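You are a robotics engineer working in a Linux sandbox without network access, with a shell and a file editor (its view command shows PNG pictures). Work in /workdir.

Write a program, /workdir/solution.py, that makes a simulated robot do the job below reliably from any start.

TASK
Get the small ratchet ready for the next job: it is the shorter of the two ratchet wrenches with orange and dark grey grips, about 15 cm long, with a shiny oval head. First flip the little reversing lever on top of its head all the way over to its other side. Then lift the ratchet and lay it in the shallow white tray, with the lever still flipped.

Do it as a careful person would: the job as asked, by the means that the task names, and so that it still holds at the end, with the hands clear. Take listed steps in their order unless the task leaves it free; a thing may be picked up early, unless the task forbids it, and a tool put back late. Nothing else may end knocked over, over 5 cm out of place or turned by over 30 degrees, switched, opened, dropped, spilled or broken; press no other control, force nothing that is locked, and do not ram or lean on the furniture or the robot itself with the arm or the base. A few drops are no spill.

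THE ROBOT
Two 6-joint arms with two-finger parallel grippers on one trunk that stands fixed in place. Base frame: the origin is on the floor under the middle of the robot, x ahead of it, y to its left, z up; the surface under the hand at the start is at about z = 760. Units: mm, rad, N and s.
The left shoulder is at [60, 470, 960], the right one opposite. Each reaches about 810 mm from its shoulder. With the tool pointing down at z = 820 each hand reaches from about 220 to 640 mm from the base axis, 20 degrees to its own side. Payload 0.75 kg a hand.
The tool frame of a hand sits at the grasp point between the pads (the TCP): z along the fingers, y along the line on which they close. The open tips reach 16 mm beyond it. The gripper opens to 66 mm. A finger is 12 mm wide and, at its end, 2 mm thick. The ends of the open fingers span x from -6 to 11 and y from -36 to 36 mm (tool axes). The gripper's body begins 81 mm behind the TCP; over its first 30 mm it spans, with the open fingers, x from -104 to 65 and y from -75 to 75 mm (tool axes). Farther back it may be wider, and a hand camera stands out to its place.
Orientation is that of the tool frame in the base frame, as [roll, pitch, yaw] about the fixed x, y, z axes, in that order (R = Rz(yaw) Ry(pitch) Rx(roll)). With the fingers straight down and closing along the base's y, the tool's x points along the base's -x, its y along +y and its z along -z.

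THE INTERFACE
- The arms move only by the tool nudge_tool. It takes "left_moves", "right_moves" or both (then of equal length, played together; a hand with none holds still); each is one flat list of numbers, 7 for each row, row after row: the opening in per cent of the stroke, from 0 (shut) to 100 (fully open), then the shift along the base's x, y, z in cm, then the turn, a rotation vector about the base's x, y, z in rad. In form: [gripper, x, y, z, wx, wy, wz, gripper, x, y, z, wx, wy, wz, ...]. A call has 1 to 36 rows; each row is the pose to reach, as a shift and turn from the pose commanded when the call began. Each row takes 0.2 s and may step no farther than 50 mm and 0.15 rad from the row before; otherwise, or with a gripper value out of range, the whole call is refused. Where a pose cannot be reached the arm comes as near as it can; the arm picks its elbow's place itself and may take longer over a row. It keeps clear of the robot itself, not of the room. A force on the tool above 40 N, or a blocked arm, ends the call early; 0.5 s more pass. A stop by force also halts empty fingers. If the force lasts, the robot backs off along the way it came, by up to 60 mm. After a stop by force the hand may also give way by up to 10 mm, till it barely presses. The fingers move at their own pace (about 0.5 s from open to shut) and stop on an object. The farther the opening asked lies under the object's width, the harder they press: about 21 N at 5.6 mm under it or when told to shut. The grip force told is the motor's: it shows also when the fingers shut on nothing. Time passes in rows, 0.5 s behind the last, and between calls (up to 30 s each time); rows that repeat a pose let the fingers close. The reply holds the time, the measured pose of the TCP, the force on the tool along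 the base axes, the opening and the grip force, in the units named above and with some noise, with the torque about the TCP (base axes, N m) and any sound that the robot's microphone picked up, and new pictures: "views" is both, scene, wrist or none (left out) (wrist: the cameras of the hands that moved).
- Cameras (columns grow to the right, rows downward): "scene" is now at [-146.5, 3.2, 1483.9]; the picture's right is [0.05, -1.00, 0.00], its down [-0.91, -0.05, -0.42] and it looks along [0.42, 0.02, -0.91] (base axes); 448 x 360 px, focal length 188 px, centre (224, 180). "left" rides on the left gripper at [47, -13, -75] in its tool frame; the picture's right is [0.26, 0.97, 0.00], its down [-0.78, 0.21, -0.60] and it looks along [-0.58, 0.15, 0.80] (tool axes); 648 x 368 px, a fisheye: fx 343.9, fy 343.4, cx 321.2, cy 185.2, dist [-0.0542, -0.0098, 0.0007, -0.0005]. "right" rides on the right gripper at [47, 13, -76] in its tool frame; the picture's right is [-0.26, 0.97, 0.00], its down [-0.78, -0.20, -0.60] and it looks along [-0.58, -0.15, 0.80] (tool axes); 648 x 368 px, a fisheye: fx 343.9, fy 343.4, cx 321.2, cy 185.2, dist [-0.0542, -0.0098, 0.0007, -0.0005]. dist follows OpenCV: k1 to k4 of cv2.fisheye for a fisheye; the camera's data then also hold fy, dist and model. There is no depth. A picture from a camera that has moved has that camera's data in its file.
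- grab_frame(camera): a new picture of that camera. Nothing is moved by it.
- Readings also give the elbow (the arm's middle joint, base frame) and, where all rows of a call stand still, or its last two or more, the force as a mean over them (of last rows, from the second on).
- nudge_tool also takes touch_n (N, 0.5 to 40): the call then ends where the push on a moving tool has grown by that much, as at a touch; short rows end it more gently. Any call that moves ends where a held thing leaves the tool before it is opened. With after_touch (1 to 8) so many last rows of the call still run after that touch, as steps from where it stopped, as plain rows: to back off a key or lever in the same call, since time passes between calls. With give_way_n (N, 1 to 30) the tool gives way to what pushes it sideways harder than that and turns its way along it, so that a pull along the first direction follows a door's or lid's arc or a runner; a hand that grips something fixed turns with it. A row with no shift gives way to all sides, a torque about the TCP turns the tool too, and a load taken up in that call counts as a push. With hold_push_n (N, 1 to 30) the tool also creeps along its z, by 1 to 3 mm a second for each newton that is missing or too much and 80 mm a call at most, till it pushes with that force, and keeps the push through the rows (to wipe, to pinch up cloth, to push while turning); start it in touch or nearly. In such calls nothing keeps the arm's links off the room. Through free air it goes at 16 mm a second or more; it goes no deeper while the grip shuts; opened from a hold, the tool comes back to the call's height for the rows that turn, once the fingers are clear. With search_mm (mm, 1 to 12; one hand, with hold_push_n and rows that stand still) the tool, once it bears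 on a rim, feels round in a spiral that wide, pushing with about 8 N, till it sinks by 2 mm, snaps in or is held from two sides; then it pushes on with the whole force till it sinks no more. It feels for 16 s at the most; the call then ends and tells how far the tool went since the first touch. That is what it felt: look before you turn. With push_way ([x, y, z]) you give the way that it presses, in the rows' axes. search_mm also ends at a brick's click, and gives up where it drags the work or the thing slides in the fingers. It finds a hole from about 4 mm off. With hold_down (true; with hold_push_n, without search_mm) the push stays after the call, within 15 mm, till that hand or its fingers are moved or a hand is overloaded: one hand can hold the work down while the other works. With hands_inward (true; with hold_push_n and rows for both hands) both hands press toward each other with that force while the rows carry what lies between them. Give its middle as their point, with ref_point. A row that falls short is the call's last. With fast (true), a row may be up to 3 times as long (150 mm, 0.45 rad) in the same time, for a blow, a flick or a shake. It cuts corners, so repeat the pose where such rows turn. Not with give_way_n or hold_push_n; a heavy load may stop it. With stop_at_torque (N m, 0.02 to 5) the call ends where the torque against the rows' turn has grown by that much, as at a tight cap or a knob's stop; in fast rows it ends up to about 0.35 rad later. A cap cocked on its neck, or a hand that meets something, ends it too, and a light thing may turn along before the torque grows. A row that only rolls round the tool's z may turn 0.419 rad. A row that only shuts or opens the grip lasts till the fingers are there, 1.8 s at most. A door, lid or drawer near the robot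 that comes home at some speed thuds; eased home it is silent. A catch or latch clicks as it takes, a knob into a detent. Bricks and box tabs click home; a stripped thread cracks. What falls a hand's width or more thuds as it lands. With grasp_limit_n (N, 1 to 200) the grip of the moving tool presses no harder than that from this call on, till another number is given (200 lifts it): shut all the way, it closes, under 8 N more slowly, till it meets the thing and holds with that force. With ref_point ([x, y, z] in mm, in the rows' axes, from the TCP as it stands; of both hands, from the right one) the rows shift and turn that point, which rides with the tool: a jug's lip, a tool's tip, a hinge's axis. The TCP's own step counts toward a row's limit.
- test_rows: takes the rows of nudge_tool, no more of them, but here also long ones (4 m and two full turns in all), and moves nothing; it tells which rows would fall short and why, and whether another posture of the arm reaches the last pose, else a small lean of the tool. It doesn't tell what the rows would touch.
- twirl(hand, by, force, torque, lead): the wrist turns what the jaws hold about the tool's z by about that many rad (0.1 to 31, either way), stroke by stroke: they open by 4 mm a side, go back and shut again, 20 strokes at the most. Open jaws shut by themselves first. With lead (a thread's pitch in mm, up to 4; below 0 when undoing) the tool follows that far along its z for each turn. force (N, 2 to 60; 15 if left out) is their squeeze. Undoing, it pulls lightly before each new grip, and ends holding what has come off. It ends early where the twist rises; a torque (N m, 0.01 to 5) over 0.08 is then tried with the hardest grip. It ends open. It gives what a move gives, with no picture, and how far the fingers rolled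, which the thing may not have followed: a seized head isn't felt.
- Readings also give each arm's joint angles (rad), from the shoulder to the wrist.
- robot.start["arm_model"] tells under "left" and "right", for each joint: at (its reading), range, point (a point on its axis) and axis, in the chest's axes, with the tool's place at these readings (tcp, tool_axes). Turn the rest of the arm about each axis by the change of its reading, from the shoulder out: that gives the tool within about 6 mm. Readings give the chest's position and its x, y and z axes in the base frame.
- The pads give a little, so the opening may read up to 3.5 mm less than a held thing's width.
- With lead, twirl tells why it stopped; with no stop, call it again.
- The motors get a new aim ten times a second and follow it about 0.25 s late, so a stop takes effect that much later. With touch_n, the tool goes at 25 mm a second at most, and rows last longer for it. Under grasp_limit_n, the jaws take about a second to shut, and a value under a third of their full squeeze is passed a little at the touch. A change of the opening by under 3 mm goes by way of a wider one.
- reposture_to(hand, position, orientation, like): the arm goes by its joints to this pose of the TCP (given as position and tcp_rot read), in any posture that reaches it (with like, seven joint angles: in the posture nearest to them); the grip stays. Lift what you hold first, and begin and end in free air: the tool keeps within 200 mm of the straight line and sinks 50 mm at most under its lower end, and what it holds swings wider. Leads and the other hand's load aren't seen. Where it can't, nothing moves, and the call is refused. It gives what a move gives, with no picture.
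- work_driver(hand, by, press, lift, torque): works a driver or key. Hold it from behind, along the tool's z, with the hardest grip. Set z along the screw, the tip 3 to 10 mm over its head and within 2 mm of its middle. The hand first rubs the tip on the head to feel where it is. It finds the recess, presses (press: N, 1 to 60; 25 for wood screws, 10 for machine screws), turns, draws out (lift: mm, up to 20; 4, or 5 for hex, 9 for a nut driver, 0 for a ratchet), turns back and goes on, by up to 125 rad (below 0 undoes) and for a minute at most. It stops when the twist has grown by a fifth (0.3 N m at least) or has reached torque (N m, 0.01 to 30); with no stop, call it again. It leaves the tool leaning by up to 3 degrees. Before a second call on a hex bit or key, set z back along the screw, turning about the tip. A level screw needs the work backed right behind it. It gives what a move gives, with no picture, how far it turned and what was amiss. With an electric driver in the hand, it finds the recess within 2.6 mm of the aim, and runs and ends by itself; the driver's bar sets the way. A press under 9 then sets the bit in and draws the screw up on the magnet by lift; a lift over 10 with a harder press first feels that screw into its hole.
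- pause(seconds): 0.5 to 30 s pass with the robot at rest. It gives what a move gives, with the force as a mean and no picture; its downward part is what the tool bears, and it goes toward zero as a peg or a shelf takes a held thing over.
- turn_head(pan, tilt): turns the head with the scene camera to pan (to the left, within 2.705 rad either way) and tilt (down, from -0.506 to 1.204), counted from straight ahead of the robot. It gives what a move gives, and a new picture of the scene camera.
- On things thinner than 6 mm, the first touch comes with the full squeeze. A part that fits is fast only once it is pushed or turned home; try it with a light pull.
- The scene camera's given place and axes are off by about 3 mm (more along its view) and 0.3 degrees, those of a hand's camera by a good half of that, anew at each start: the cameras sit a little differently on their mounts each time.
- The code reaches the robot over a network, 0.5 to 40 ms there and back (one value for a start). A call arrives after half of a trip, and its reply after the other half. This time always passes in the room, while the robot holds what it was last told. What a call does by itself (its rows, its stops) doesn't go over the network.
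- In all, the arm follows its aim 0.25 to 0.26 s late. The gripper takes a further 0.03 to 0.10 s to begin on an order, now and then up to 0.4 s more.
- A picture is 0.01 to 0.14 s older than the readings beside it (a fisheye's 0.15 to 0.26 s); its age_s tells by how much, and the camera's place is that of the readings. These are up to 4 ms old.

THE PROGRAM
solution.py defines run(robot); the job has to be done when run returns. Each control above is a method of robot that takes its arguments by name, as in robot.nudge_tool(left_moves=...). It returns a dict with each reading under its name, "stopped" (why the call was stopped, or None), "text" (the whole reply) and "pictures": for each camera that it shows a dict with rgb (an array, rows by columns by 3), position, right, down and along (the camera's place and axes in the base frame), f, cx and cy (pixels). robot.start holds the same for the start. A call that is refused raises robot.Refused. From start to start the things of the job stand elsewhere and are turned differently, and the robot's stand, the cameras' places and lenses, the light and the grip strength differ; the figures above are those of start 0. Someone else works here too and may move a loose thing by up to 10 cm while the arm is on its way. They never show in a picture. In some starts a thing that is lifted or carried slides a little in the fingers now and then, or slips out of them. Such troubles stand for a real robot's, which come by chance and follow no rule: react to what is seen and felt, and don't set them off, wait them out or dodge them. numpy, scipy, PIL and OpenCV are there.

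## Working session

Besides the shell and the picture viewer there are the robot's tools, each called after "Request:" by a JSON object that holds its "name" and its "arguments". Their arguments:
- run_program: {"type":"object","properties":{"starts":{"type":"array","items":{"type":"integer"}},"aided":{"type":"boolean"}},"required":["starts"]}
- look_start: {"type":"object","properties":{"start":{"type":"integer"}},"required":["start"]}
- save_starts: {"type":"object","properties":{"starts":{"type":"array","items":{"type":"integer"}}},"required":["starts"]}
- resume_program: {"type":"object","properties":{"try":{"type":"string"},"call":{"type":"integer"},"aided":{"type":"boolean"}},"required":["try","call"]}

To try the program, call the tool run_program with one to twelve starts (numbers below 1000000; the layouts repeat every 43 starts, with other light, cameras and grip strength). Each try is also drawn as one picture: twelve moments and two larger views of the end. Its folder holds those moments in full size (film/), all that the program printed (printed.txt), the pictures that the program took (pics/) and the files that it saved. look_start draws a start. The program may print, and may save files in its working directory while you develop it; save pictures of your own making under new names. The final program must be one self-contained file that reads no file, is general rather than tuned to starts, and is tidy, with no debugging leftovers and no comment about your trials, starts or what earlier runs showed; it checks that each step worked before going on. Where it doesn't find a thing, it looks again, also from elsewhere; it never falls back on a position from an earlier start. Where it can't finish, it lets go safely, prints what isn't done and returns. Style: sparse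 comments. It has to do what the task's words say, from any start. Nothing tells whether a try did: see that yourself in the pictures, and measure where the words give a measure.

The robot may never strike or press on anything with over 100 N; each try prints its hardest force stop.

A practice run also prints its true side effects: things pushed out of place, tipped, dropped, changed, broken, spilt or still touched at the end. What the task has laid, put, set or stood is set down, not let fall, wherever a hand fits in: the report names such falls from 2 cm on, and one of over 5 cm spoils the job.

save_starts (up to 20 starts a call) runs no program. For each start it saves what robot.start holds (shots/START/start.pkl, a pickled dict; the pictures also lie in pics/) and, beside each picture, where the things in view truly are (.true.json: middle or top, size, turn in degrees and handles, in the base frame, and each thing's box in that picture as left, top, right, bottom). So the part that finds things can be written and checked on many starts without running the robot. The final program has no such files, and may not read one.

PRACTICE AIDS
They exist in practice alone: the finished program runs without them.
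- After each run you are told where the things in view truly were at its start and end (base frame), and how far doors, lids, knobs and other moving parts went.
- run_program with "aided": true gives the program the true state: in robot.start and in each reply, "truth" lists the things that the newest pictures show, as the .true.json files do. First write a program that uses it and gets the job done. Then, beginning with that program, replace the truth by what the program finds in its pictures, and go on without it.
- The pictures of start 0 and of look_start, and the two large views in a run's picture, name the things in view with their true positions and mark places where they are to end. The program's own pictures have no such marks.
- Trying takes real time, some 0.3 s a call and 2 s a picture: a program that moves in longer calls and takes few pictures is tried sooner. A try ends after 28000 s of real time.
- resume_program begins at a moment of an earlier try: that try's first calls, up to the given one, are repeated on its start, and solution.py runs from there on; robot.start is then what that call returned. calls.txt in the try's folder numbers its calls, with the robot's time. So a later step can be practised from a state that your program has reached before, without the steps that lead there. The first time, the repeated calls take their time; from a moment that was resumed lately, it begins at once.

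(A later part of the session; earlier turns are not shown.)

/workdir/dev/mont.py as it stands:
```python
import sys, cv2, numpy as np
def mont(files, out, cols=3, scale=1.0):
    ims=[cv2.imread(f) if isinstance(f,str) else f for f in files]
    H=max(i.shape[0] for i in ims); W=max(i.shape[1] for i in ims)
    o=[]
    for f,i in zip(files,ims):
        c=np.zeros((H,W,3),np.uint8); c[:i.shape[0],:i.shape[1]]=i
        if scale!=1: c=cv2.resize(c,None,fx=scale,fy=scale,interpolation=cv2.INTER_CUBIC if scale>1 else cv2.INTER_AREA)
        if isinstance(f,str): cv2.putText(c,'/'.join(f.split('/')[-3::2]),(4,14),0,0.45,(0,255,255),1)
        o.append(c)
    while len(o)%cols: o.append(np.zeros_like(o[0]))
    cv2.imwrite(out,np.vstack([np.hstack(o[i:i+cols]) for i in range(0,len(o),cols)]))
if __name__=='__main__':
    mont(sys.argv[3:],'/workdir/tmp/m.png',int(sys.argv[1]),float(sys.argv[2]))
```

Request:
{"name": "run_program", "arguments": {"starts": [1023,1024,1025,1026,1027,1028,1029,1030,1031,1032,1033,1034]}}

```text
start 1023: the program ran to its end; ended at 140 s after 104 calls; force stops 0; side effects: none; picture: runs/035_start1023/film.png
truly, at the start (base frame, mm): small ratchet middle [437.0, 80.0, 771.0], turned -97.0 degrees; spares tray top [344.0, -193.0, 763.0], turned 30.0 degrees; star bit socket middle [455.0, 138.0, 791.0], turned -97.0 degrees; spares tray middle [344.0, -193.0, 771.0], turned 30.0 degrees; long spline bit middle [618.0, 128.0, 774.0], turned -102.0 degrees; long spline bit middle [633.0, 125.0, 774.0], turned -102.0 degrees; spinner handle middle [635.0, 306.0, 772.0], turned 100.0 degrees; long hex bit middle [648.0, 123.0, 774.0], turned -102.0 degrees; long hex bit middle [664.0, 119.0, 774.0], turned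 -102.0 degrees; big ratchet middle [713.0, 206.0, 778.0], turned 177.0 degrees; long star bit middle [701.0, 111.0, 774.0], turned -102.0 degrees; bit case middle [707.0, 116.0, 770.0], turned -102.0 degrees; long star bit middle [718.0, 108.0, 774.0], turned -102.0 degrees; worn sealing ring middle [642.0, 372.0, 769.0], turned -90.0 degrees; bit case lid middle [682.0, 2.0, 772.0], turned to 180.0 degrees (shut 0.0, open 180.0); reducer cover middle [646.0, 371.0, 766.0], turned -90.0 degrees
truly, at the end (base frame, mm): small ratchet reverse lever middle [379.0, -154.0, 769.0], turned to 25.0 degrees (shut -25.0, open 25.0); small ratchet middle [342.0, -179.0, 775.0], turned -152.0 degrees; spares tray top [344.0, -193.0, 763.0], turned 30.0 degrees; spares tray middle [344.0, -193.0, 771.0], turned 30.0 degrees; star bit socket middle [401.0, -163.0, 794.0], turned -152.0 degrees; small ratchet release button middle [393.0, -147.0, 770.0], slid to -0.0 (shut 0.0, open 3.0); loose bolt middle [580.0, -413.0, 768.0], turned -21.0 degrees; loose bolt middle [587.0, -387.0, 768.0], turned 68.0 degrees; spinner handle middle [635.0, 306.0, 772.0], turned 100.0 degrees; loose bolt middle [583.0, -479.0, 768.0], turned -33.0 degrees; bolt tray middle [610.0, -430.0, 770.0], turned -88.0 degrees; loose bolt middle [636.0, -388.0, 768.0], turned -86.0 degrees; reducer cover middle [646.0, 371.0, 766.0], turned -90.0 degrees; reducer body middle [647.0, 462.0, 783.0], turned -90.0 degrees
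truly, parts that move: bit case lid turns from 0 (shut) to 180 (open) degrees: 180 at the start, 180 to 180 on the way, 180 at the end; bit case catch turns from 0 (shut) to 25 (open) degrees: -0 at the start, -0 to -0 on the way, -0 at the end; small ratchet drive turns from 0 (shut) to 360 (open) degrees: 0 at the start, 0 to 0 on the way, 0 at the end; small ratchet reverse lever turns from -25 (shut) to 25 (open) degrees: -25 at the start, -25 to 25 on the way, 25 at the end; small ratchet release button slides from 0 (shut) to 3 (open) mm: -0 at the start, -0 to -0 on the way, -0 at the end

start 1024: the program ran to its end; ended at 109 s after 74 calls; force stops 0; side effects: none; picture: runs/035_start1024/film.png
truly, at the start (base frame, mm): small ratchet reverse lever middle [376.0, 101.0, 764.0], turned to -25.0 degrees (shut -25.0, open 25.0); small ratchet middle [333.0, 104.0, 771.0], turned 170.0 degrees; spares tray top [355.0, -21.0, 763.0], turned 10.0 degrees; spares tray middle [355.0, -21.0, 771.0], turned 10.0 degrees; spinner handle middle [585.0, 306.0, 772.0], turned 100.0 degrees; star bit socket middle [389.0, 83.0, 791.0], turned 170.0 degrees; small ratchet drive middle [390.0, 89.0, 779.0], turned to 0.0 degrees (shut 0.0, open 360.0); worn sealing ring middle [592.0, 372.0, 769.0], turned -90.0 degrees; reducer cover middle [596.0, 371.0, 766.0], turned -90.0 degrees; reducer body middle [597.0, 462.0, 783.0], turned -90.0 degrees; small socket middle [667.0, 319.0, 766.0], turned 100.0 degrees; long spline bit middle [568.0, 128.0, 774.0], turned -102.0 degrees; big ratchet middle [663.0, 206.0, 778.0], turned 177.0 degrees; long spline bit middle [583.0, 125.0, 774.0], turned -102.0 degrees; sheet of squared paper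 middle [652.0, 416.0, 760.0], its own corners [[549.0, 581.0, 760.0], [549.0, 251.0, 760.0], [755.0, 251.0, 760.0], [755.0, 581.0, 760.0]], 100% lying open; long hex bit middle [614.0, 119.0, 774.0], turned -102.0 degrees
truly, at the end (base frame, mm): small ratchet reverse lever middle [309.0, -36.0, 770.0], turned to 24.8 degrees (shut -25.0, open 25.0); small ratchet middle [351.0, -23.0, 775.0], turned 9.0 degrees; spares tray top [354.0, -16.0, 763.0], turned 10.0 degrees; loose bolt middle [537.0, -387.0, 768.0], turned 68.0 degrees; loose bolt middle [530.0, -413.0, 768.0], turned -21.0 degrees; spinner handle middle [585.0, 306.0, 772.0], turned 100.0 degrees; loose bolt middle [562.0, -423.0, 768.0], turned 13.0 degrees; loose bolt middle [556.0, -451.0, 768.0], turned 111.0 degrees; loose bolt middle [533.0, -479.0, 768.0], turned -33.0 degrees; bolt tray middle [560.0, -430.0, 770.0], turned -88.0 degrees; loose bolt middle [586.0, -388.0, 768.0], turned -86.0 degrees; reducer cover middle [596.0, 371.0, 766.0], turned -90.0 degrees; loose bolt middle [584.0, -441.0, 768.0], turned -37.0 degrees; loose bolt middle [584.0, -481.0, 768.0], turned 115.0 degrees; reducer body middle [597.0, 462.0, 783.0], turned -90.0 degrees; small ratchet drive middle [292.0, -26.0, 783.0], turned to 0.0 degrees (shut 0.0, open 360.0)
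truly, parts that move: small ratchet reverse lever turns from -25 (shut) to 25 (open) degrees: -25 at the start, -25 to 25 on the way, 24.8 at the end; small ratchet drive turns from 0 (shut) to 360 (open) degrees: 0 at the start, 0 to 0 on the way, 0 at the end; bit case catch turns from 0 (shut) to 25 (open) degrees: -0 at the start, -0 to -0 on the way, -0 at the end; bit case lid turns from 0 (shut) to 180 (open) degrees: 180 at the start, 180 to 180 on the way, 180 at the end; test pump slides from 0 (shut) to 55 (open) mm: -0 at the start, -0 to -0 on the way, -0 at the end; small ratchet release button slides from 0 (shut) to 3 (open) mm: -0 at the start, -0 to -0 on the way, -0 at the end

start 1025: the program ran to its end; ended at 131 s after 98 calls; force stops 0; side effects: none; picture: runs/035_start1025/film.png
truly, at the start (base frame, mm): small ratchet middle [497.0, 125.0, 771.0], turned -77.0 degrees; spares tray top [440.0, -157.0, 763.0], turned 166.0 degrees; spares tray middle [440.0, -157.0, 771.0], turned 166.0 degrees; star bit socket middle [495.0, 185.0, 791.0], turned -77.0 degrees; long spline bit middle [618.0, 178.0, 774.0], turned -102.0 degrees; long spline bit middle [633.0, 175.0, 774.0], turned -102.0 degrees; long hex bit middle [648.0, 173.0, 774.0], turned -102.0 degrees; spinner handle middle [635.0, 356.0, 772.0], turned 100.0 degrees; bit case catch middle [656.0, -5.0, 785.0], turned to -0.0 degrees (shut 0.0, open 25.0); long hex bit middle [664.0, 169.0, 774.0], turned -102.0 degrees; loose bolt middle [587.0, -337.0, 768.0], turned 68.0 degrees; long star bit middle [701.0, 161.0, 774.0], turned -102.0 degrees; big ratchet middle [713.0, 256.0, 778.0], turned 177.0 degrees; bit case middle [707.0, 166.0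, 770.0], turned -102.0 degrees; bit case lid middle [682.0, 52.0, 772.0], turned to 180.0 degrees (shut 0.0, open 180.0); loose bolt middle [636.0, -338.0, 768.0], turned -86.0 degrees
truly, at the end (base frame, mm): small ratchet reverse lever middle [494.0, -160.0, 769.0], turned to 25.0 degrees (shut -25.0, open 25.0); small ratchet middle [451.0, -151.0, 775.0], turned 162.0 degrees; spares tray top [438.0, -162.0, 763.0], turned 166.0 degrees; star bit socket middle [503.0, -182.0, 794.0], turned 162.0 degrees; spares tray middle [438.0, -162.0, 771.0], turned 166.0 degrees; small ratchet release button middle [509.0, -165.0, 770.0], slid to -0.0 (shut 0.0, open 3.0); loose bolt middle [580.0, -363.0, 768.0], turned -21.0 degrees; loose bolt middle [587.0, -337.0, 768.0], turned 68.0 degrees; bolt tray middle [610.0, -380.0, 770.0], turned -88.0 degrees; spinner handle middle [635.0, 356.0, 772.0], turned 100.0 degrees; loose bolt middle [636.0, -338.0, 768.0], turned -86.0 degrees; reducer cover middle [646.0, 421.0, 766.0], turned -90.0 degrees
truly, parts that move: bit case catch turns from 0 (shut) to 25 (open) degrees: -0 at the start, -0 to -0 on the way, -0 at the end; bit case lid turns from 0 (shut) to 180 (open) degrees: 180 at the start, 180 to 180 on the way, 180 at the end; small ratchet drive turns from 0 (shut) to 360 (open) degrees: 0 at the start, 0 to 0 on the way, -0 at the end; small ratchet reverse lever turns from -25 (shut) to 25 (open) degrees: -25 at the start, -25 to 25 on the way, 25 at the end; small ratchet release button slides from 0 (shut) to 3 (open) mm: -0 at the start, -0 to -0 on the way, -0 at the end; test pump slides from 0 (shut) to 55 (open) mm: -0 at the start, -0 to -0 on the way, -0 at the end; filter plug turns from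 0 (shut) to 720 (open) degrees: 0 at the start, 0 to 0 on the way, 0 at the end; vent valve turns from 0 (shut) to 90 (open) degrees: 0 at the start, 0 to 0 on the way, 0 at the end

start 1026: the program ran to its end; ended at 141 s after 103 calls; force stops 0; side effects: none; picture: runs/035_start1026/film.png
truly, at the start (base frame, mm): small ratchet middle [449.0, 100.0, 771.0], turned 89.0 degrees; spares tray top [337.0, -158.0, 763.0], turned 157.0 degrees; star bit socket middle [438.0, 41.0, 791.0], turned 89.0 degrees; spares tray middle [337.0, -158.0, 771.0], turned 157.0 degrees; spinner handle middle [635.0, 256.0, 772.0], turned 100.0 degrees; long spline bit middle [618.0, 79.0, 774.0], turned -102.0 degrees; long spline bit middle [633.0, 75.0, 774.0], turned -102.0 degrees; long hex bit middle [648.0, 73.0, 774.0], turned -102.0 degrees; long hex bit middle [664.0, 69.0, 774.0], turned -102.0 degrees; big ratchet middle [713.0, 156.0, 778.0], turned 177.0 degrees; worn sealing ring middle [642.0, 322.0, 769.0], turned -90.0 degrees; reducer cover middle [646.0, 321.0, 766.0], turned -90.0 degrees; long star bit middle [701.0, 61.0, 774.0], turned -102.0 degrees; bit case middle [706.0, 66.0, 770.0], turned -102.0 degrees; bit case catch middle [656.0, -105.0, 785.0], turned to -0.0 degrees (shut 0.0, open 25.0); long star bit middle [718.0, 58.0, 774.0], turned -102.0 degrees
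truly, at the end (base frame, mm): small ratchet reverse lever middle [366.0, -147.0, 768.0], turned to 24.7 degrees (shut -25.0, open 25.0); small ratchet middle [325.0, -134.0, 775.0], turned 168.0 degrees; spares tray top [336.0, -161.0, 763.0], turned 158.0 degrees; star bit socket middle [385.0, -136.0, 795.0], turned 168.0 degrees; spares tray middle [336.0, -161.0, 771.0], turned 158.0 degrees; small ratchet drive middle [384.0, -142.0, 783.0], turned to -0.0 degrees (shut 0.0, open 360.0); small ratchet release button middle [382.0, -149.0, 768.0], slid to -0.0 (shut 0.0, open 3.0); loose bolt middle [587.0, -437.0, 768.0], turned 68.0 degrees; loose bolt middle [581.0, -462.0, 768.0], turned -21.0 degrees; spinner handle middle [635.0, 256.0, 772.0], turned 100.0 degrees; reducer cover middle [646.0, 321.0, 766.0], turned -90.0 degrees; bolt tray middle [610.0, -480.0, 770.0], turned -88.0 degrees; reducer body middle [647.0, 412.0, 783.0], turned -90.0 degrees; sheet of squared paper middle [702.0, 366.0, 760.0], its own corners [[599.0, 531.0, 760.0], [599.0, 201.0, 760.0], [805.0, 201.0, 760.0], [805.0, 531.0, 760.0]], 100% lying open
truly, parts that move: bit case catch turns from 0 (shut) to 25 (open) degrees: -0 at the start, -0 to -0 on the way, -0 at the end; bit case lid turns from 0 (shut) to 180 (open) degrees: 180 at the start, 180 to 180 on the way, 180 at the end; small ratchet drive turns from 0 (shut) to 360 (open) degrees: 0 at the start, 0 to 0 on the way, -0 at the end; small ratchet reverse lever turns from -25 (shut) to 25 (open) degrees: -25 at the start, -25 to 25 on the way, 24.7 at the end; small ratchet release button slides from 0 (shut) to 3 (open) mm: -0 at the start, -0 to -0 on the way, -0 at the end

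start 1027: the program ran to its end; ended at 130 s after 97 calls; force stops 0; side effects: none; picture: runs/035_start1027/film.png
truly, at the start (base frame, mm): small ratchet middle [433.0, 95.0, 771.0], turned 146.0 degrees; spares tray top [424.0, -148.0, 763.0], turned 174.0 degrees; spares tray middle [424.0, -148.0, 771.0], turned 174.0 degrees; spinner handle middle [585.0, 256.0, 772.0], turned 100.0 degrees; long spline bit middle [568.0, 78.0, 774.0], turned -102.0 degrees; long spline bit middle [583.0, 75.0, 774.0], turned -102.0 degrees; long hex bit middle [598.0, 73.0, 774.0], turned -102.0 degrees; worn sealing ring middle [592.0, 322.0, 769.0], turned -90.0 degrees; reducer cover middle [596.0, 321.0, 766.0], turned -90.0 degrees; long hex bit middle [614.0, 69.0, 774.0], turned -102.0 degrees; big ratchet middle [663.0, 156.0, 778.0], turned 177.0 degrees; bit case catch middle [606.0, -105.0, 785.0], turned to -0.0 degrees (shut 0.0, open 25.0); long star bit middle [651.0, 61.0, 774.0], turned -102.0 degrees; small socket middle [667.0, 269.0, 766.0], turned 100.0 degrees; bit case middle [657.0, 66.0, 770.0], turned -102.0 degrees; long star bit middle [668.0, 58.0, 774.0], turned -102.0 degrees
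truly, at the end (base frame, mm): small ratchet reverse lever middle [471.0, -145.0, 769.0], turned to 25.0 degrees (shut -25.0, open 25.0); small ratchet middle [428.0, -141.0, 775.0], turned 168.0 degrees; spares tray top [424.0, -152.0, 763.0], turned 174.0 degrees; star bit socket middle [483.0, -167.0, 794.0], turned 168.0 degrees; spares tray middle [424.0, -152.0, 771.0], turned 174.0 degrees; loose bolt middle [537.0, -437.0, 768.0], turned 68.0 degrees; small ratchet release button middle [487.0, -149.0, 770.0], slid to -0.0 (shut 0.0, open 3.0); loose bolt middle [530.0, -463.0, 768.0], turned -21.0 degrees; spinner handle middle [585.0, 256.0, 772.0], turned 100.0 degrees; loose bolt middle [562.0, -473.0, 768.0], turned 13.0 degrees; loose bolt middle [586.0, -438.0, 768.0], turned -86.0 degrees; bolt tray middle [560.0, -480.0, 770.0], turned -88.0 degrees; loose bolt middle [556.0, -501.0, 768.0], turned 111.0 degrees; reducer cover middle [596.0, 321.0, 766.0], turned -90.0 degrees; loose bolt middle [533.0, -529.0, 768.0], turned -33.0 degrees; reducer body middle [597.0, 412.0, 783.0], turned -90.0 degrees
truly, parts that move: bit case catch turns from 0 (shut) to 25 (open) degrees: -0 at the start, -0 to -0 on the way, -0 at the end; bit case lid turns from 0 (shut) to 180 (open) degrees: 180 at the start, 180 to 180 on the way, 180 at the end; test pump slides from 0 (shut) to 55 (open) mm: -0 at the start, -0 to -0 on the way, -0 at the end; small ratchet drive turns from 0 (shut) to 360 (open) degrees: 0 at the start, 0 to 0 on the way, -0 at the end; small ratchet reverse lever turns from -25 (shut) to 25 (open) degrees: -25 at the start, -25 to 25 on the way, 25 at the end; small ratchet release button slides from 0 (shut) to 3 (open) mm: -0 at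 the start, -0 to -0 on the way, -0 at the end

start 1028: the program ran to its end; ended at 142 s after 104 calls; force stops 0; side effects: none; picture: runs/035_start1028/film.png
truly, at the start (base frame, mm): small ratchet reverse lever middle [342.0, 154.0, 764.0], turned to -25.0 degrees (shut -25.0, open 25.0); small ratchet middle [385.0, 152.0, 771.0], turned -9.0 degrees; spares tray top [461.0, -185.0, 763.0], turned 173.0 degrees; star bit socket middle [329.0, 172.0, 791.0], turned -9.0 degrees; spares tray middle [461.0, -185.0, 771.0], turned 173.0 degrees; small ratchet drive middle [328.0, 165.0, 779.0], turned to 0.0 degrees (shut 0.0, open 360.0); spinner handle middle [635.0, 356.0, 772.0], turned 100.0 degrees; long spline bit middle [618.0, 178.0, 774.0], turned -102.0 degrees; long spline bit middle [633.0, 175.0, 774.0], turned -102.0 degrees; long hex bit middle [648.0, 173.0, 774.0], turned -102.0 degrees; long hex bit middle [664.0, 169.0, 774.0], turned -102.0 degrees; bit case catch middle [656.0, -5.0, 785.0], turned to -0.0 degrees (shut 0.0, open 25.0); worn sealing ring middle [642.0, 422.0, 769.0], turned -90.0 degrees; big ratchet middle [713.0, 256.0, 778.0], turned 177.0 degrees; reducer cover middle [646.0, 421.0, 766.0], turned -90.0 degrees; long star bit middle [701.0, 161.0, 774.0], turned -102.0 degrees
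truly, at the end (base frame, mm): small ratchet reverse lever middle [500.0, -181.0, 770.0], turned to 25.0 degrees (shut -25.0, open 25.0); small ratchet middle [456.0, -183.0, 775.0], turned 176.0 degrees; spares tray top [460.0, -190.0, 763.0], turned 173.0 degrees; star bit socket middle [514.0, -203.0, 793.0], turned 176.0 degrees; spares tray middle [460.0, -190.0, 771.0], turned 173.0 degrees; small ratchet release button middle [516.0, -182.0, 772.0], slid to -0.0 (shut 0.0, open 3.0); loose bolt middle [580.0, -363.0, 768.0], turned -21.0 degrees; loose bolt middle [587.0, -337.0, 768.0], turned 68.0 degrees; loose bolt middle [583.0, -429.0, 768.0], turned -33.0 degrees; spinner handle middle [635.0, 356.0, 772.0], turned 100.0 degrees; loose bolt middle [612.0, -373.0, 768.0], turned 13.0 degrees; bolt tray middle [610.0, -380.0, 770.0], turned -88.0 degrees; loose bolt middle [636.0, -338.0, 768.0], turned -86.0 degrees; reducer cover middle [646.0, 421.0, 766.0], turned -90.0 degrees; long spline bit middle [618.0, 178.0, 774.0], turned -102.0 degrees; long spline bit middle [633.0, 175.0, 774.0], turned -102.0 degrees
truly, parts that move: small ratchet reverse lever turns from -25 (shut) to 25 (open) degrees: -25 at the start, -25 to 25 on the way, 25 at the end; small ratchet drive turns from 0 (shut) to 360 (open) degrees: 0 at the start, 0 to 0 on the way, -0 at the end; bit case catch turns from 0 (shut) to 25 (open) degrees: -0 at the start, -0 to -0 on the way, -0 at the end; bit case lid turns from 0 (shut) to 180 (open) degrees: 180 at the start, 180 to 180 on the way, 180 at the end; small ratchet release button slides from 0 (shut) to 3 (open) mm: -0 at the start, -0 to -0 on the way, -0 at the end; test pump slides from 0 (shut) to 55 (open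) mm: -0 at the start, -0 to -0 on the way, -0 at the end; pressure screw turns from 0 (shut) to 720 (open) degrees: 0 at the start, 0 to 0 on the way, 0 at the end; vent valve turns from 0 (shut) to 90 (open) degrees: 0 at the start, 0 to 0 on the way, 0 at the end

start 1029: the program ran to its end; ended at 128 s after 94 calls; force stops 0; side effects: none; picture: runs/035_start1029/film.png
truly, at the start (base frame, mm): small ratchet middle [338.0, 128.0, 771.0], turned 113.0 degrees; spares tray top [363.0, -159.0, 763.0], turned -137.0 degrees; spares tray middle [363.0, -159.0, 771.0], turned -137.0 degrees; star bit socket middle [351.0, 70.0, 791.0], turned 113.0 degrees; bit case catch middle [656.0, -105.0, 785.0], turned to -0.0 degrees (shut 0.0, open 25.0); long spline bit middle [618.0, 78.0, 774.0], turned -102.0 degrees; long spline bit middle [633.0, 75.0, 774.0], turned -102.0 degrees; spinner handle middle [635.0, 256.0, 772.0], turned 100.0 degrees; bit case lid middle [682.0, -48.0, 772.0], turned to 180.0 degrees (shut 0.0, open 180.0); long hex bit middle [648.0, 73.0, 774.0], turned -102.0 degrees; long hex bit middle [664.0, 69.0, 774.0], turned -102.0 degrees
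truly, at the end (base frame, mm): small ratchet reverse lever middle [396.0, -121.0, 769.0], turned to 25.0 degrees (shut -25.0, open 25.0); small ratchet middle [369.0, -155.0, 775.0], turned -135.0 degrees; spares tray top [368.0, -162.0, 763.0], turned -137.0 degrees; spares tray middle [368.0, -162.0, 771.0], turned -137.0 degrees; star bit socket middle [420.0, -123.0, 794.0], turned -135.0 degrees; small ratchet release button middle [408.0, -110.0, 770.0], slid to -0.0 (shut 0.0, open 3.0); loose bolt middle [587.0, -437.0, 768.0], turned 68.0 degrees; loose bolt middle [580.0, -463.0, 768.0], turned -21.0 degrees; spinner handle middle [635.0, 256.0, 772.0], turned 100.0 degrees; bolt tray middle [610.0, -480.0, 770.0], turned -88.0 degrees; reducer cover middle [646.0, 321.0, 766.0], turned -90.0 degrees; loose bolt middle [583.0, -529.0, 768.0], turned -33.0 degrees; reducer body middle [647.0, 412.0, 783.0], turned -90.0 degrees
truly, parts that move: bit case catch turns from 0 (shut) to 25 (open) degrees: -0 at the start, -0 to -0 on the way, -0 at the end; bit case lid turns from 0 (shut) to 180 (open) degrees: 180 at the start, 180 to 180 on the way, 180 at the end; small ratchet drive turns from 0 (shut) to 360 (open) degrees: 0 at the start, 0 to 0 on the way, -0 at the end; small ratchet reverse lever turns from -25 (shut) to 25 (open) degrees: -25 at the start, -25 to 25 on the way, 25 at the end; small ratchet release button slides from 0 (shut) to 3 (open) mm: -0 at the start, -0 to -0 on the way, -0 at the end

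start 1030: the program ran to its end; ended at 131 s after 95 calls; force stops 0; side effects: none; picture: runs/035_start1030/film.png
truly, at the start (base frame, mm): small ratchet middle [384.0, 107.0, 771.0], turned -163.0 degrees; spares tray top [457.0, -80.0, 763.0], turned 120.0 degrees; spares tray middle [457.0, -80.0, 771.0], turned 120.0 degrees; star bit socket middle [444.0, 114.0, 791.0], turned -163.0 degrees; bit case catch middle [706.0, -55.0, 785.0], turned to -0.0 degrees (shut 0.0, open 25.0); long spline bit middle [668.0, 129.0, 774.0], turned -102.0 degrees; long spline bit middle [683.0, 125.0, 774.0], turned -102.0 degrees; spinner handle middle [685.0, 306.0, 772.0], turned 100.0 degrees; long hex bit middle [698.0, 123.0, 774.0], turned -102.0 degrees
truly, at the end (base frame, mm): small ratchet reverse lever middle [494.0, -109.0, 769.0], turned to 25.0 degrees (shut -25.0, open 25.0); small ratchet middle [469.0, -73.0, 775.0], turned 119.0 degrees; spares tray top [453.0, -85.0, 763.0], turned 119.0 degrees; star bit socket middle [485.0, -131.0, 794.0], turned 119.0 degrees; small ratchet release button middle [501.0, -123.0, 770.0], slid to -0.0 (shut 0.0, open 3.0); spares tray middle [453.0, -85.0, 771.0], turned 119.0 degrees; loose bolt middle [631.0, -412.0, 768.0], turned -21.0 degrees; spinner handle middle [685.0, 306.0, 772.0], turned 100.0 degrees; loose bolt middle [633.0, -479.0, 768.0], turned -33.0 degrees; loose bolt middle [656.0, -451.0, 768.0], turned 111.0 degrees; loose bolt middle [662.0, -423.0, 768.0], turned 13.0 degrees; bolt tray middle [660.0, -430.0, 770.0], turned -88.0 degrees; loose bolt middle [684.0, -441.0, 768.0], turned -37.0 degrees; reducer cover middle [696.0, 371.0, 766.0], turned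 -90.0 degrees; loose bolt middle [684.0, -481.0, 768.0], turned 115.0 degrees
truly, parts that move: bit case catch turns from 0 (shut) to 25 (open) degrees: -0 at the start, -0 to -0 on the way, -0 at the end; small ratchet drive turns from 0 (shut) to 360 (open) degrees: 0 at the start, 0 to 0 on the way, -0 at the end; bit case lid turns from 0 (shut) to 180 (open) degrees: 180 at the start, 180 to 180 on the way, 180 at the end; small ratchet reverse lever turns from -25 (shut) to 25 (open) degrees: -25 at the start, -25 to 25 on the way, 25 at the end; small ratchet release button slides from 0 (shut) to 3 (open) mm: -0 at the start, -0 to -0 on the way, -0 at the end

start 1031: the program ran to its end; ended at 98 s after 77 calls; force stops 0; side effects: none; picture: runs/035_start1031/film.png
truly, at the start (base frame, mm): small ratchet middle [308.0, 40.0, 771.0], turned -151.0 degrees; spares tray top [336.0, -104.0, 763.0], turned 22.0 degrees; spares tray middle [336.0, -104.0, 771.0], turned 22.0 degrees; spinner handle middle [585.0, 306.0, 772.0], turned 100.0 degrees; star bit socket middle [365.0, 60.0, 791.0], turned -151.0 degrees; long spline bit middle [568.0, 128.0, 774.0], turned -102.0 degrees; long spline bit middle [583.0, 125.0, 774.0], turned -102.0 degrees; small ratchet drive middle [362.0, 65.0, 779.0], turned to 0.0 degrees (shut 0.0, open 360.0); long hex bit middle [598.0, 123.0, 774.0], turned -102.0 degrees; worn sealing ring middle [592.0, 372.0, 769.0], turned -90.0 degrees; big ratchet middle [663.0, 206.0, 778.0], turned 177.0 degrees; reducer cover middle [596.0, 371.0, 766.0], turned -90.0 degrees; long hex bit middle [614.0, 119.0, 774.0], turned -102.0 degrees; small socket middle [667.0, 319.0, 766.0], turned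 100.0 degrees; long star bit middle [651.0, 111.0, 774.0], turned -102.0 degrees; bit case middle [657.0, 116.0, 770.0], turned -102.0 degrees
truly, at the end (base frame, mm): small ratchet reverse lever middle [376.0, -68.0, 769.0], turned to 24.9 degrees (shut -25.0, open 25.0); small ratchet middle [338.0, -90.0, 775.0], turned -157.0 degrees; spares tray top [336.0, -104.0, 763.0], turned 22.0 degrees; loose bolt middle [537.0, -387.0, 768.0], turned 68.0 degrees; loose bolt middle [530.0, -413.0, 768.0], turned -21.0 degrees; spinner handle middle [585.0, 306.0, 772.0], turned 100.0 degrees; spares tray middle [336.0, -104.0, 771.0], turned 22.0 degrees; star bit socket middle [398.0, -79.0, 794.0], turned -157.0 degrees; loose bolt middle [562.0, -423.0, 768.0], turned 13.0 degrees; loose bolt middle [556.0, -451.0, 768.0], turned 111.0 degrees; loose bolt middle [533.0, -479.0, 768.0], turned -33.0 degrees; bolt tray middle [560.0, -430.0, 770.0], turned -88.0 degrees; loose bolt middle [586.0, -388.0, 768.0], turned -86.0 degrees; loose bolt middle [584.0, -441.0, 768.0], turned -37.0 degrees; reducer cover middle [596.0, 371.0, 766.0], turned -90.0 degrees; small ratchet release button middle [391.0, -62.0, 770.0], slid to -0.0 (shut 0.0, open 3.0)
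truly, parts that move: small ratchet drive turns from 0 (shut) to 360 (open) degrees: 0 at the start, 0 to 0 on the way, 0 at the end; bit case catch turns from 0 (shut) to 25 (open) degrees: -0 at the start, -0 to -0 on the way, -0 at the end; bit case lid turns from 0 (shut) to 180 (open) degrees: 180 at the start, 180 to 180 on the way, 180 at the end; test pump slides from 0 (shut) to 55 (open) mm: -0 at the start, -0 to -0 on the way, -0 at the end; small ratchet reverse lever turns from -25 (shut) to 25 (open) degrees: -25 at the start, -25 to 25 on the way, 24.9 at the end; small ratchet release button slides from 0 (shut) to 3 (open) mm: -0 at the start, -0 to -0 on the way, -0 at the end

start 1032: the program ran to its end; ended at 99 s after 73 calls; force stops 0; side effects: none; picture: runs/035_start1032/film.png
truly, at the start (base frame, mm): small ratchet middle [260.0, 73.0, 771.0], turned -114.0 degrees; spares tray top [323.0, -128.0, 763.0], turned -125.0 degrees; star bit socket middle [294.0, 122.0, 791.0], turned -114.0 degrees; small ratchet drive middle [288.0, 125.0, 779.0], turned to 0.0 degrees (shut 0.0, open 360.0); spares tray middle [323.0, -128.0, 771.0], turned -125.0 degrees; long spline bit middle [568.0, 129.0, 774.0], turned -102.0 degrees; long spline bit middle [583.0, 125.0, 774.0], turned -102.0 degrees; bit case catch middle [606.0, -55.0, 785.0], turned to -0.0 degrees (shut 0.0, open 25.0); spinner handle middle [585.0, 306.0, 772.0], turned 100.0 degrees; long hex bit middle [598.0, 123.0, 774.0], turned -102.0 degrees; long hex bit middle [614.0, 119.0, 774.0], turned -102.0 degrees; bit case lid middle [632.0, 2.0, 772.0], turned to 180.0 degrees (shut 0.0, open 180.0); big ratchet middle [663.0, 206.0, 778.0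], turned 177.0 degrees; long star bit middle [651.0, 111.0, 774.0], turned -102.0 degrees; bit case middle [656.0, 116.0, 770.0], turned -102.0 degrees; long star bit middle [668.0, 108.0, 774.0], turned -102.0 degrees
truly, at the end (base frame, mm): small ratchet reverse lever middle [348.0, -87.0, 770.0], turned to 25.0 degrees (shut -25.0, open 25.0); small ratchet middle [326.0, -125.0, 775.0], turned -127.0 degrees; spares tray top [326.0, -130.0, 763.0], turned -125.0 degrees; spares tray middle [326.0, -130.0, 771.0], turned -125.0 degrees; loose bolt middle [537.0, -387.0, 768.0], turned 68.0 degrees; loose bolt middle [531.0, -412.0, 768.0], turned -21.0 degrees; star bit socket middle [375.0, -87.0, 793.0], turned -127.0 degrees; spinner handle middle [585.0, 306.0, 772.0], turned 100.0 degrees; small ratchet drive middle [367.0, -81.0, 783.0], turned to -0.0 degrees (shut 0.0, open 360.0); loose bolt middle [562.0, -423.0, 768.0], turned 13.0 degrees; loose bolt middle [533.0, -479.0, 768.0], turned -33.0 degrees; loose bolt middle [556.0, -451.0, 768.0], turned 111.0 degrees; small ratchet release button middle [358.0, -74.0, 772.0], slid to -0.0 (shut 0.0, open 3.0); bolt tray middle [560.0, -430.0, 770.0], turned -88.0 degrees; loose bolt middle [586.0, -388.0, 768.0], turned -86.0 degrees; reducer cover middle [596.0, 371.0, 766.0], turned -90.0 degrees
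truly, parts that move: small ratchet drive turns from 0 (shut) to 360 (open) degrees: 0 at the start, 0 to 0 on the way, -0 at the end; bit case catch turns from 0 (shut) to 25 (open) degrees: -0 at the start, -0 to -0 on the way, -0 at the end; bit case lid turns from 0 (shut) to 180 (open) degrees: 180 at the start, 180 to 180 on the way, 180 at the end; small ratchet reverse lever turns from -25 (shut) to 25 (open) degrees: -25 at the start, -25 to 25 on the way, 25 at the end; small ratchet release button slides from 0 (shut) to 3 (open) mm: -0 at the start, -0 to -0 on the way, -0 at the end

start 1033: the program ran to its end; ended at 131 s after 97 calls; force stops 0; side effects: none; picture: runs/035_start1033/film.png
truly, at the start (base frame, mm): small ratchet middle [395.0, 74.0, 771.0], turned -179.0 degrees; spares tray top [441.0, -108.0, 763.0], turned 76.0 degrees; spares tray middle [441.0, -108.0, 771.0], turned 76.0 degrees; star bit socket middle [454.0, 65.0, 791.0], turned -179.0 degrees; small ratchet drive middle [454.0, 71.0, 779.0], turned to 0.0 degrees (shut 0.0, open 360.0); loose bolt middle [587.0, -337.0, 768.0], turned 68.0 degrees; loose bolt middle [636.0, -338.0, 768.0], turned -86.0 degrees; loose bolt middle [612.0, -373.0, 768.0], turned 13.0 degrees; bolt tray middle [610.0, -380.0, 770.0], turned -88.0 degrees; long spline bit middle [618.0, 178.0, 774.0], turned -102.0 degrees; long spline bit middle [633.0, 175.0, 774.0], turned -102.0 degrees; long hex bit middle [648.0, 173.0, 774.0], turned -102.0 degrees; bit case lid middle [682.0, 52.0, 772.0], turned to 180.0 degrees (shut 0.0, open 180.0); long hex bit middle [664.0, 169.0, 774.0], turned -102.0 degrees; spinner handle middle [635.0, 356.0, 772.0], turned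 100.0 degrees; test pump middle [795.0, -320.0, 941.0], slid to -0.0 (shut 0.0, open 55.0)
truly, at the end (base frame, mm): small ratchet reverse lever middle [449.0, -61.0, 769.0], turned to 25.0 degrees (shut -25.0, open 25.0); small ratchet middle [443.0, -104.0, 775.0], turned -104.0 degrees; spares tray top [445.0, -108.0, 763.0], turned 75.0 degrees; spares tray middle [445.0, -108.0, 771.0], turned 75.0 degrees; loose bolt middle [587.0, -337.0, 768.0], turned 68.0 degrees; loose bolt middle [606.0, -402.0, 768.0], turned 111.0 degrees; spinner handle middle [635.0, 356.0, 772.0], turned 100.0 degrees; bolt tray middle [610.0, -380.0, 770.0], turned -88.0 degrees; star bit socket middle [470.0, -50.0, 794.0], turned -104.0 degrees; small ratchet release button middle [453.0, -46.0, 770.0], slid to -0.0 (shut 0.0, open 3.0); reducer cover middle [646.0, 421.0, 766.0], turned -90.0 degrees; reducer body middle [647.0, 512.0, 783.0], turned -90.0 degrees
truly, parts that move: small ratchet drive turns from 0 (shut) to 360 (open) degrees: 0 at the start, 0 to 0 on the way, -0 at the end; bit case lid turns from 0 (shut) to 180 (open) degrees: 180 at the start, 180 to 180 on the way, 180 at the end; test pump slides from 0 (shut) to 55 (open) mm: -0 at the start, -0 to -0 on the way, -0 at the end; bit case catch turns from 0 (shut) to 25 (open) degrees: -0 at the start, -0 to -0 on the way, -0 at the end; small ratchet reverse lever turns from -25 (shut) to 25 (open) degrees: -25 at the start, -25 to 25 on the way, 25 at the end; small ratchet release button slides from 0 (shut) to 3 (open) mm: -0 at the start, -0 to -0 on the way, -0 at the end

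start 1034: the program ran to its end; ended at 136 s after 104 calls; force stops 0; side effects: none; picture: runs/035_start1034/film.png
truly, at the start (base frame, mm): small ratchet middle [293.0, 14.0, 771.0], turned -160.0 degrees; spares tray top [404.0, -169.0, 763.0], turned -81.0 degrees; spares tray middle [404.0, -169.0, 771.0], turned -81.0 degrees; star bit socket middle [353.0, 25.0, 791.0], turned -160.0 degrees; small ratchet drive middle [350.0, 31.0, 779.0], turned to 0.0 degrees (shut 0.0, open 360.0); long spline bit middle [568.0, 128.0, 774.0], turned -102.0 degrees; long spline bit middle [583.0, 125.0, 774.0], turned -102.0 degrees; long hex bit middle [598.0, 123.0, 774.0], turned -102.0 degrees; loose bolt middle [586.0, -388.0, 768.0], turned -86.0 degrees; bit case lid middle [632.0, 2.0, 772.0], turned to 180.0 degrees (shut 0.0, open 180.0); long hex bit middle [614.0, 119.0, 774.0], turned -102.0 degrees; spinner handle middle [585.0, 306.0, 772.0], turned 100.0 degrees; bolt tray middle [560.0, -430.0, 770.0], turned -88.0 degrees; long star bit middle [651.0, 111.0, 774.0], turned -102.0 degrees; big ratchet middle [663.0, 206.0, 778.0], turned 177.0 degrees; pressure screw middle [741.0, -210.0, 792.0], turned to 0.0 degrees (shut 0.0, open 720.0)
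truly, at the end (base frame, mm): small ratchet reverse lever middle [392.0, -129.0, 769.0], turned to 25.0 degrees (shut -25.0, open 25.0); small ratchet middle [401.0, -172.0, 775.0], turned -83.0 degrees; spares tray top [405.0, -169.0, 763.0], turned -81.0 degrees; spares tray middle [405.0, -169.0, 771.0], turned -81.0 degrees; star bit socket middle [408.0, -112.0, 794.0], turned -83.0 degrees; loose bolt middle [537.0, -387.0, 768.0], turned 68.0 degrees; loose bolt middle [530.0, -413.0, 768.0], turned -21.0 degrees; small ratchet drive middle [400.0, -112.0, 783.0], turned to 0.0 degrees (shut 0.0, open 360.0); small ratchet release button middle [390.0, -113.0, 770.0], slid to -0.0 (shut 0.0, open 3.0); spinner handle middle [585.0, 306.0, 772.0], turned 100.0 degrees; loose bolt middle [562.0, -423.0, 768.0], turned 13.0 degrees; loose bolt middle [556.0, -451.0, 768.0], turned 111.0 degrees; loose bolt middle [533.0, -479.0, 768.0], turned -33.0 degrees; bolt tray middle [560.0, -430.0, 770.0], turned -88.0 degrees; loose bolt middle [586.0, -388.0, 768.0], turned -86.0 degrees; reducer cover middle [596.0, 371.0, 766.0], turned -90.0 degrees
truly, parts that move: small ratchet drive turns from 0 (shut) to 360 (open) degrees: 0 at the start, 0 to 0 on the way, 0 at the end; bit case lid turns from 0 (shut) to 180 (open) degrees: 180 at the start, 180 to 180 on the way, 180 at the end; pressure screw turns from 0 (shut) to 720 (open) degrees: 0 at the start, 0 to 0 on the way, 0 at the end; test pump slides from 0 (shut) to 55 (open) mm: -0 at the start, -0 to -0 on the way, -0 at the end; small ratchet reverse lever turns from -25 (shut) to 25 (open) degrees: -25 at the start, -25 to 25 on the way, 25 at the end; bit case catch turns from 0 (shut) to 25 (open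) degrees: -0 at the start, -0 to -0 on the way, -0 at the end; small ratchet release button slides from 0 (shut) to 3 (open) mm: -0 at the start, -0 to -0 on the way, -0 at the end
```

```bash
cd /workdir/runs; python3 /workdir/dev/mont.py 4 0.55 $(for d in 035_*; do ls $d/pics/*_left.png $d/pics/*_right.png | sort -t/ -k3 | tail -1; done); cat 035_*/printed.txt | head
```

```text
(no output)
```

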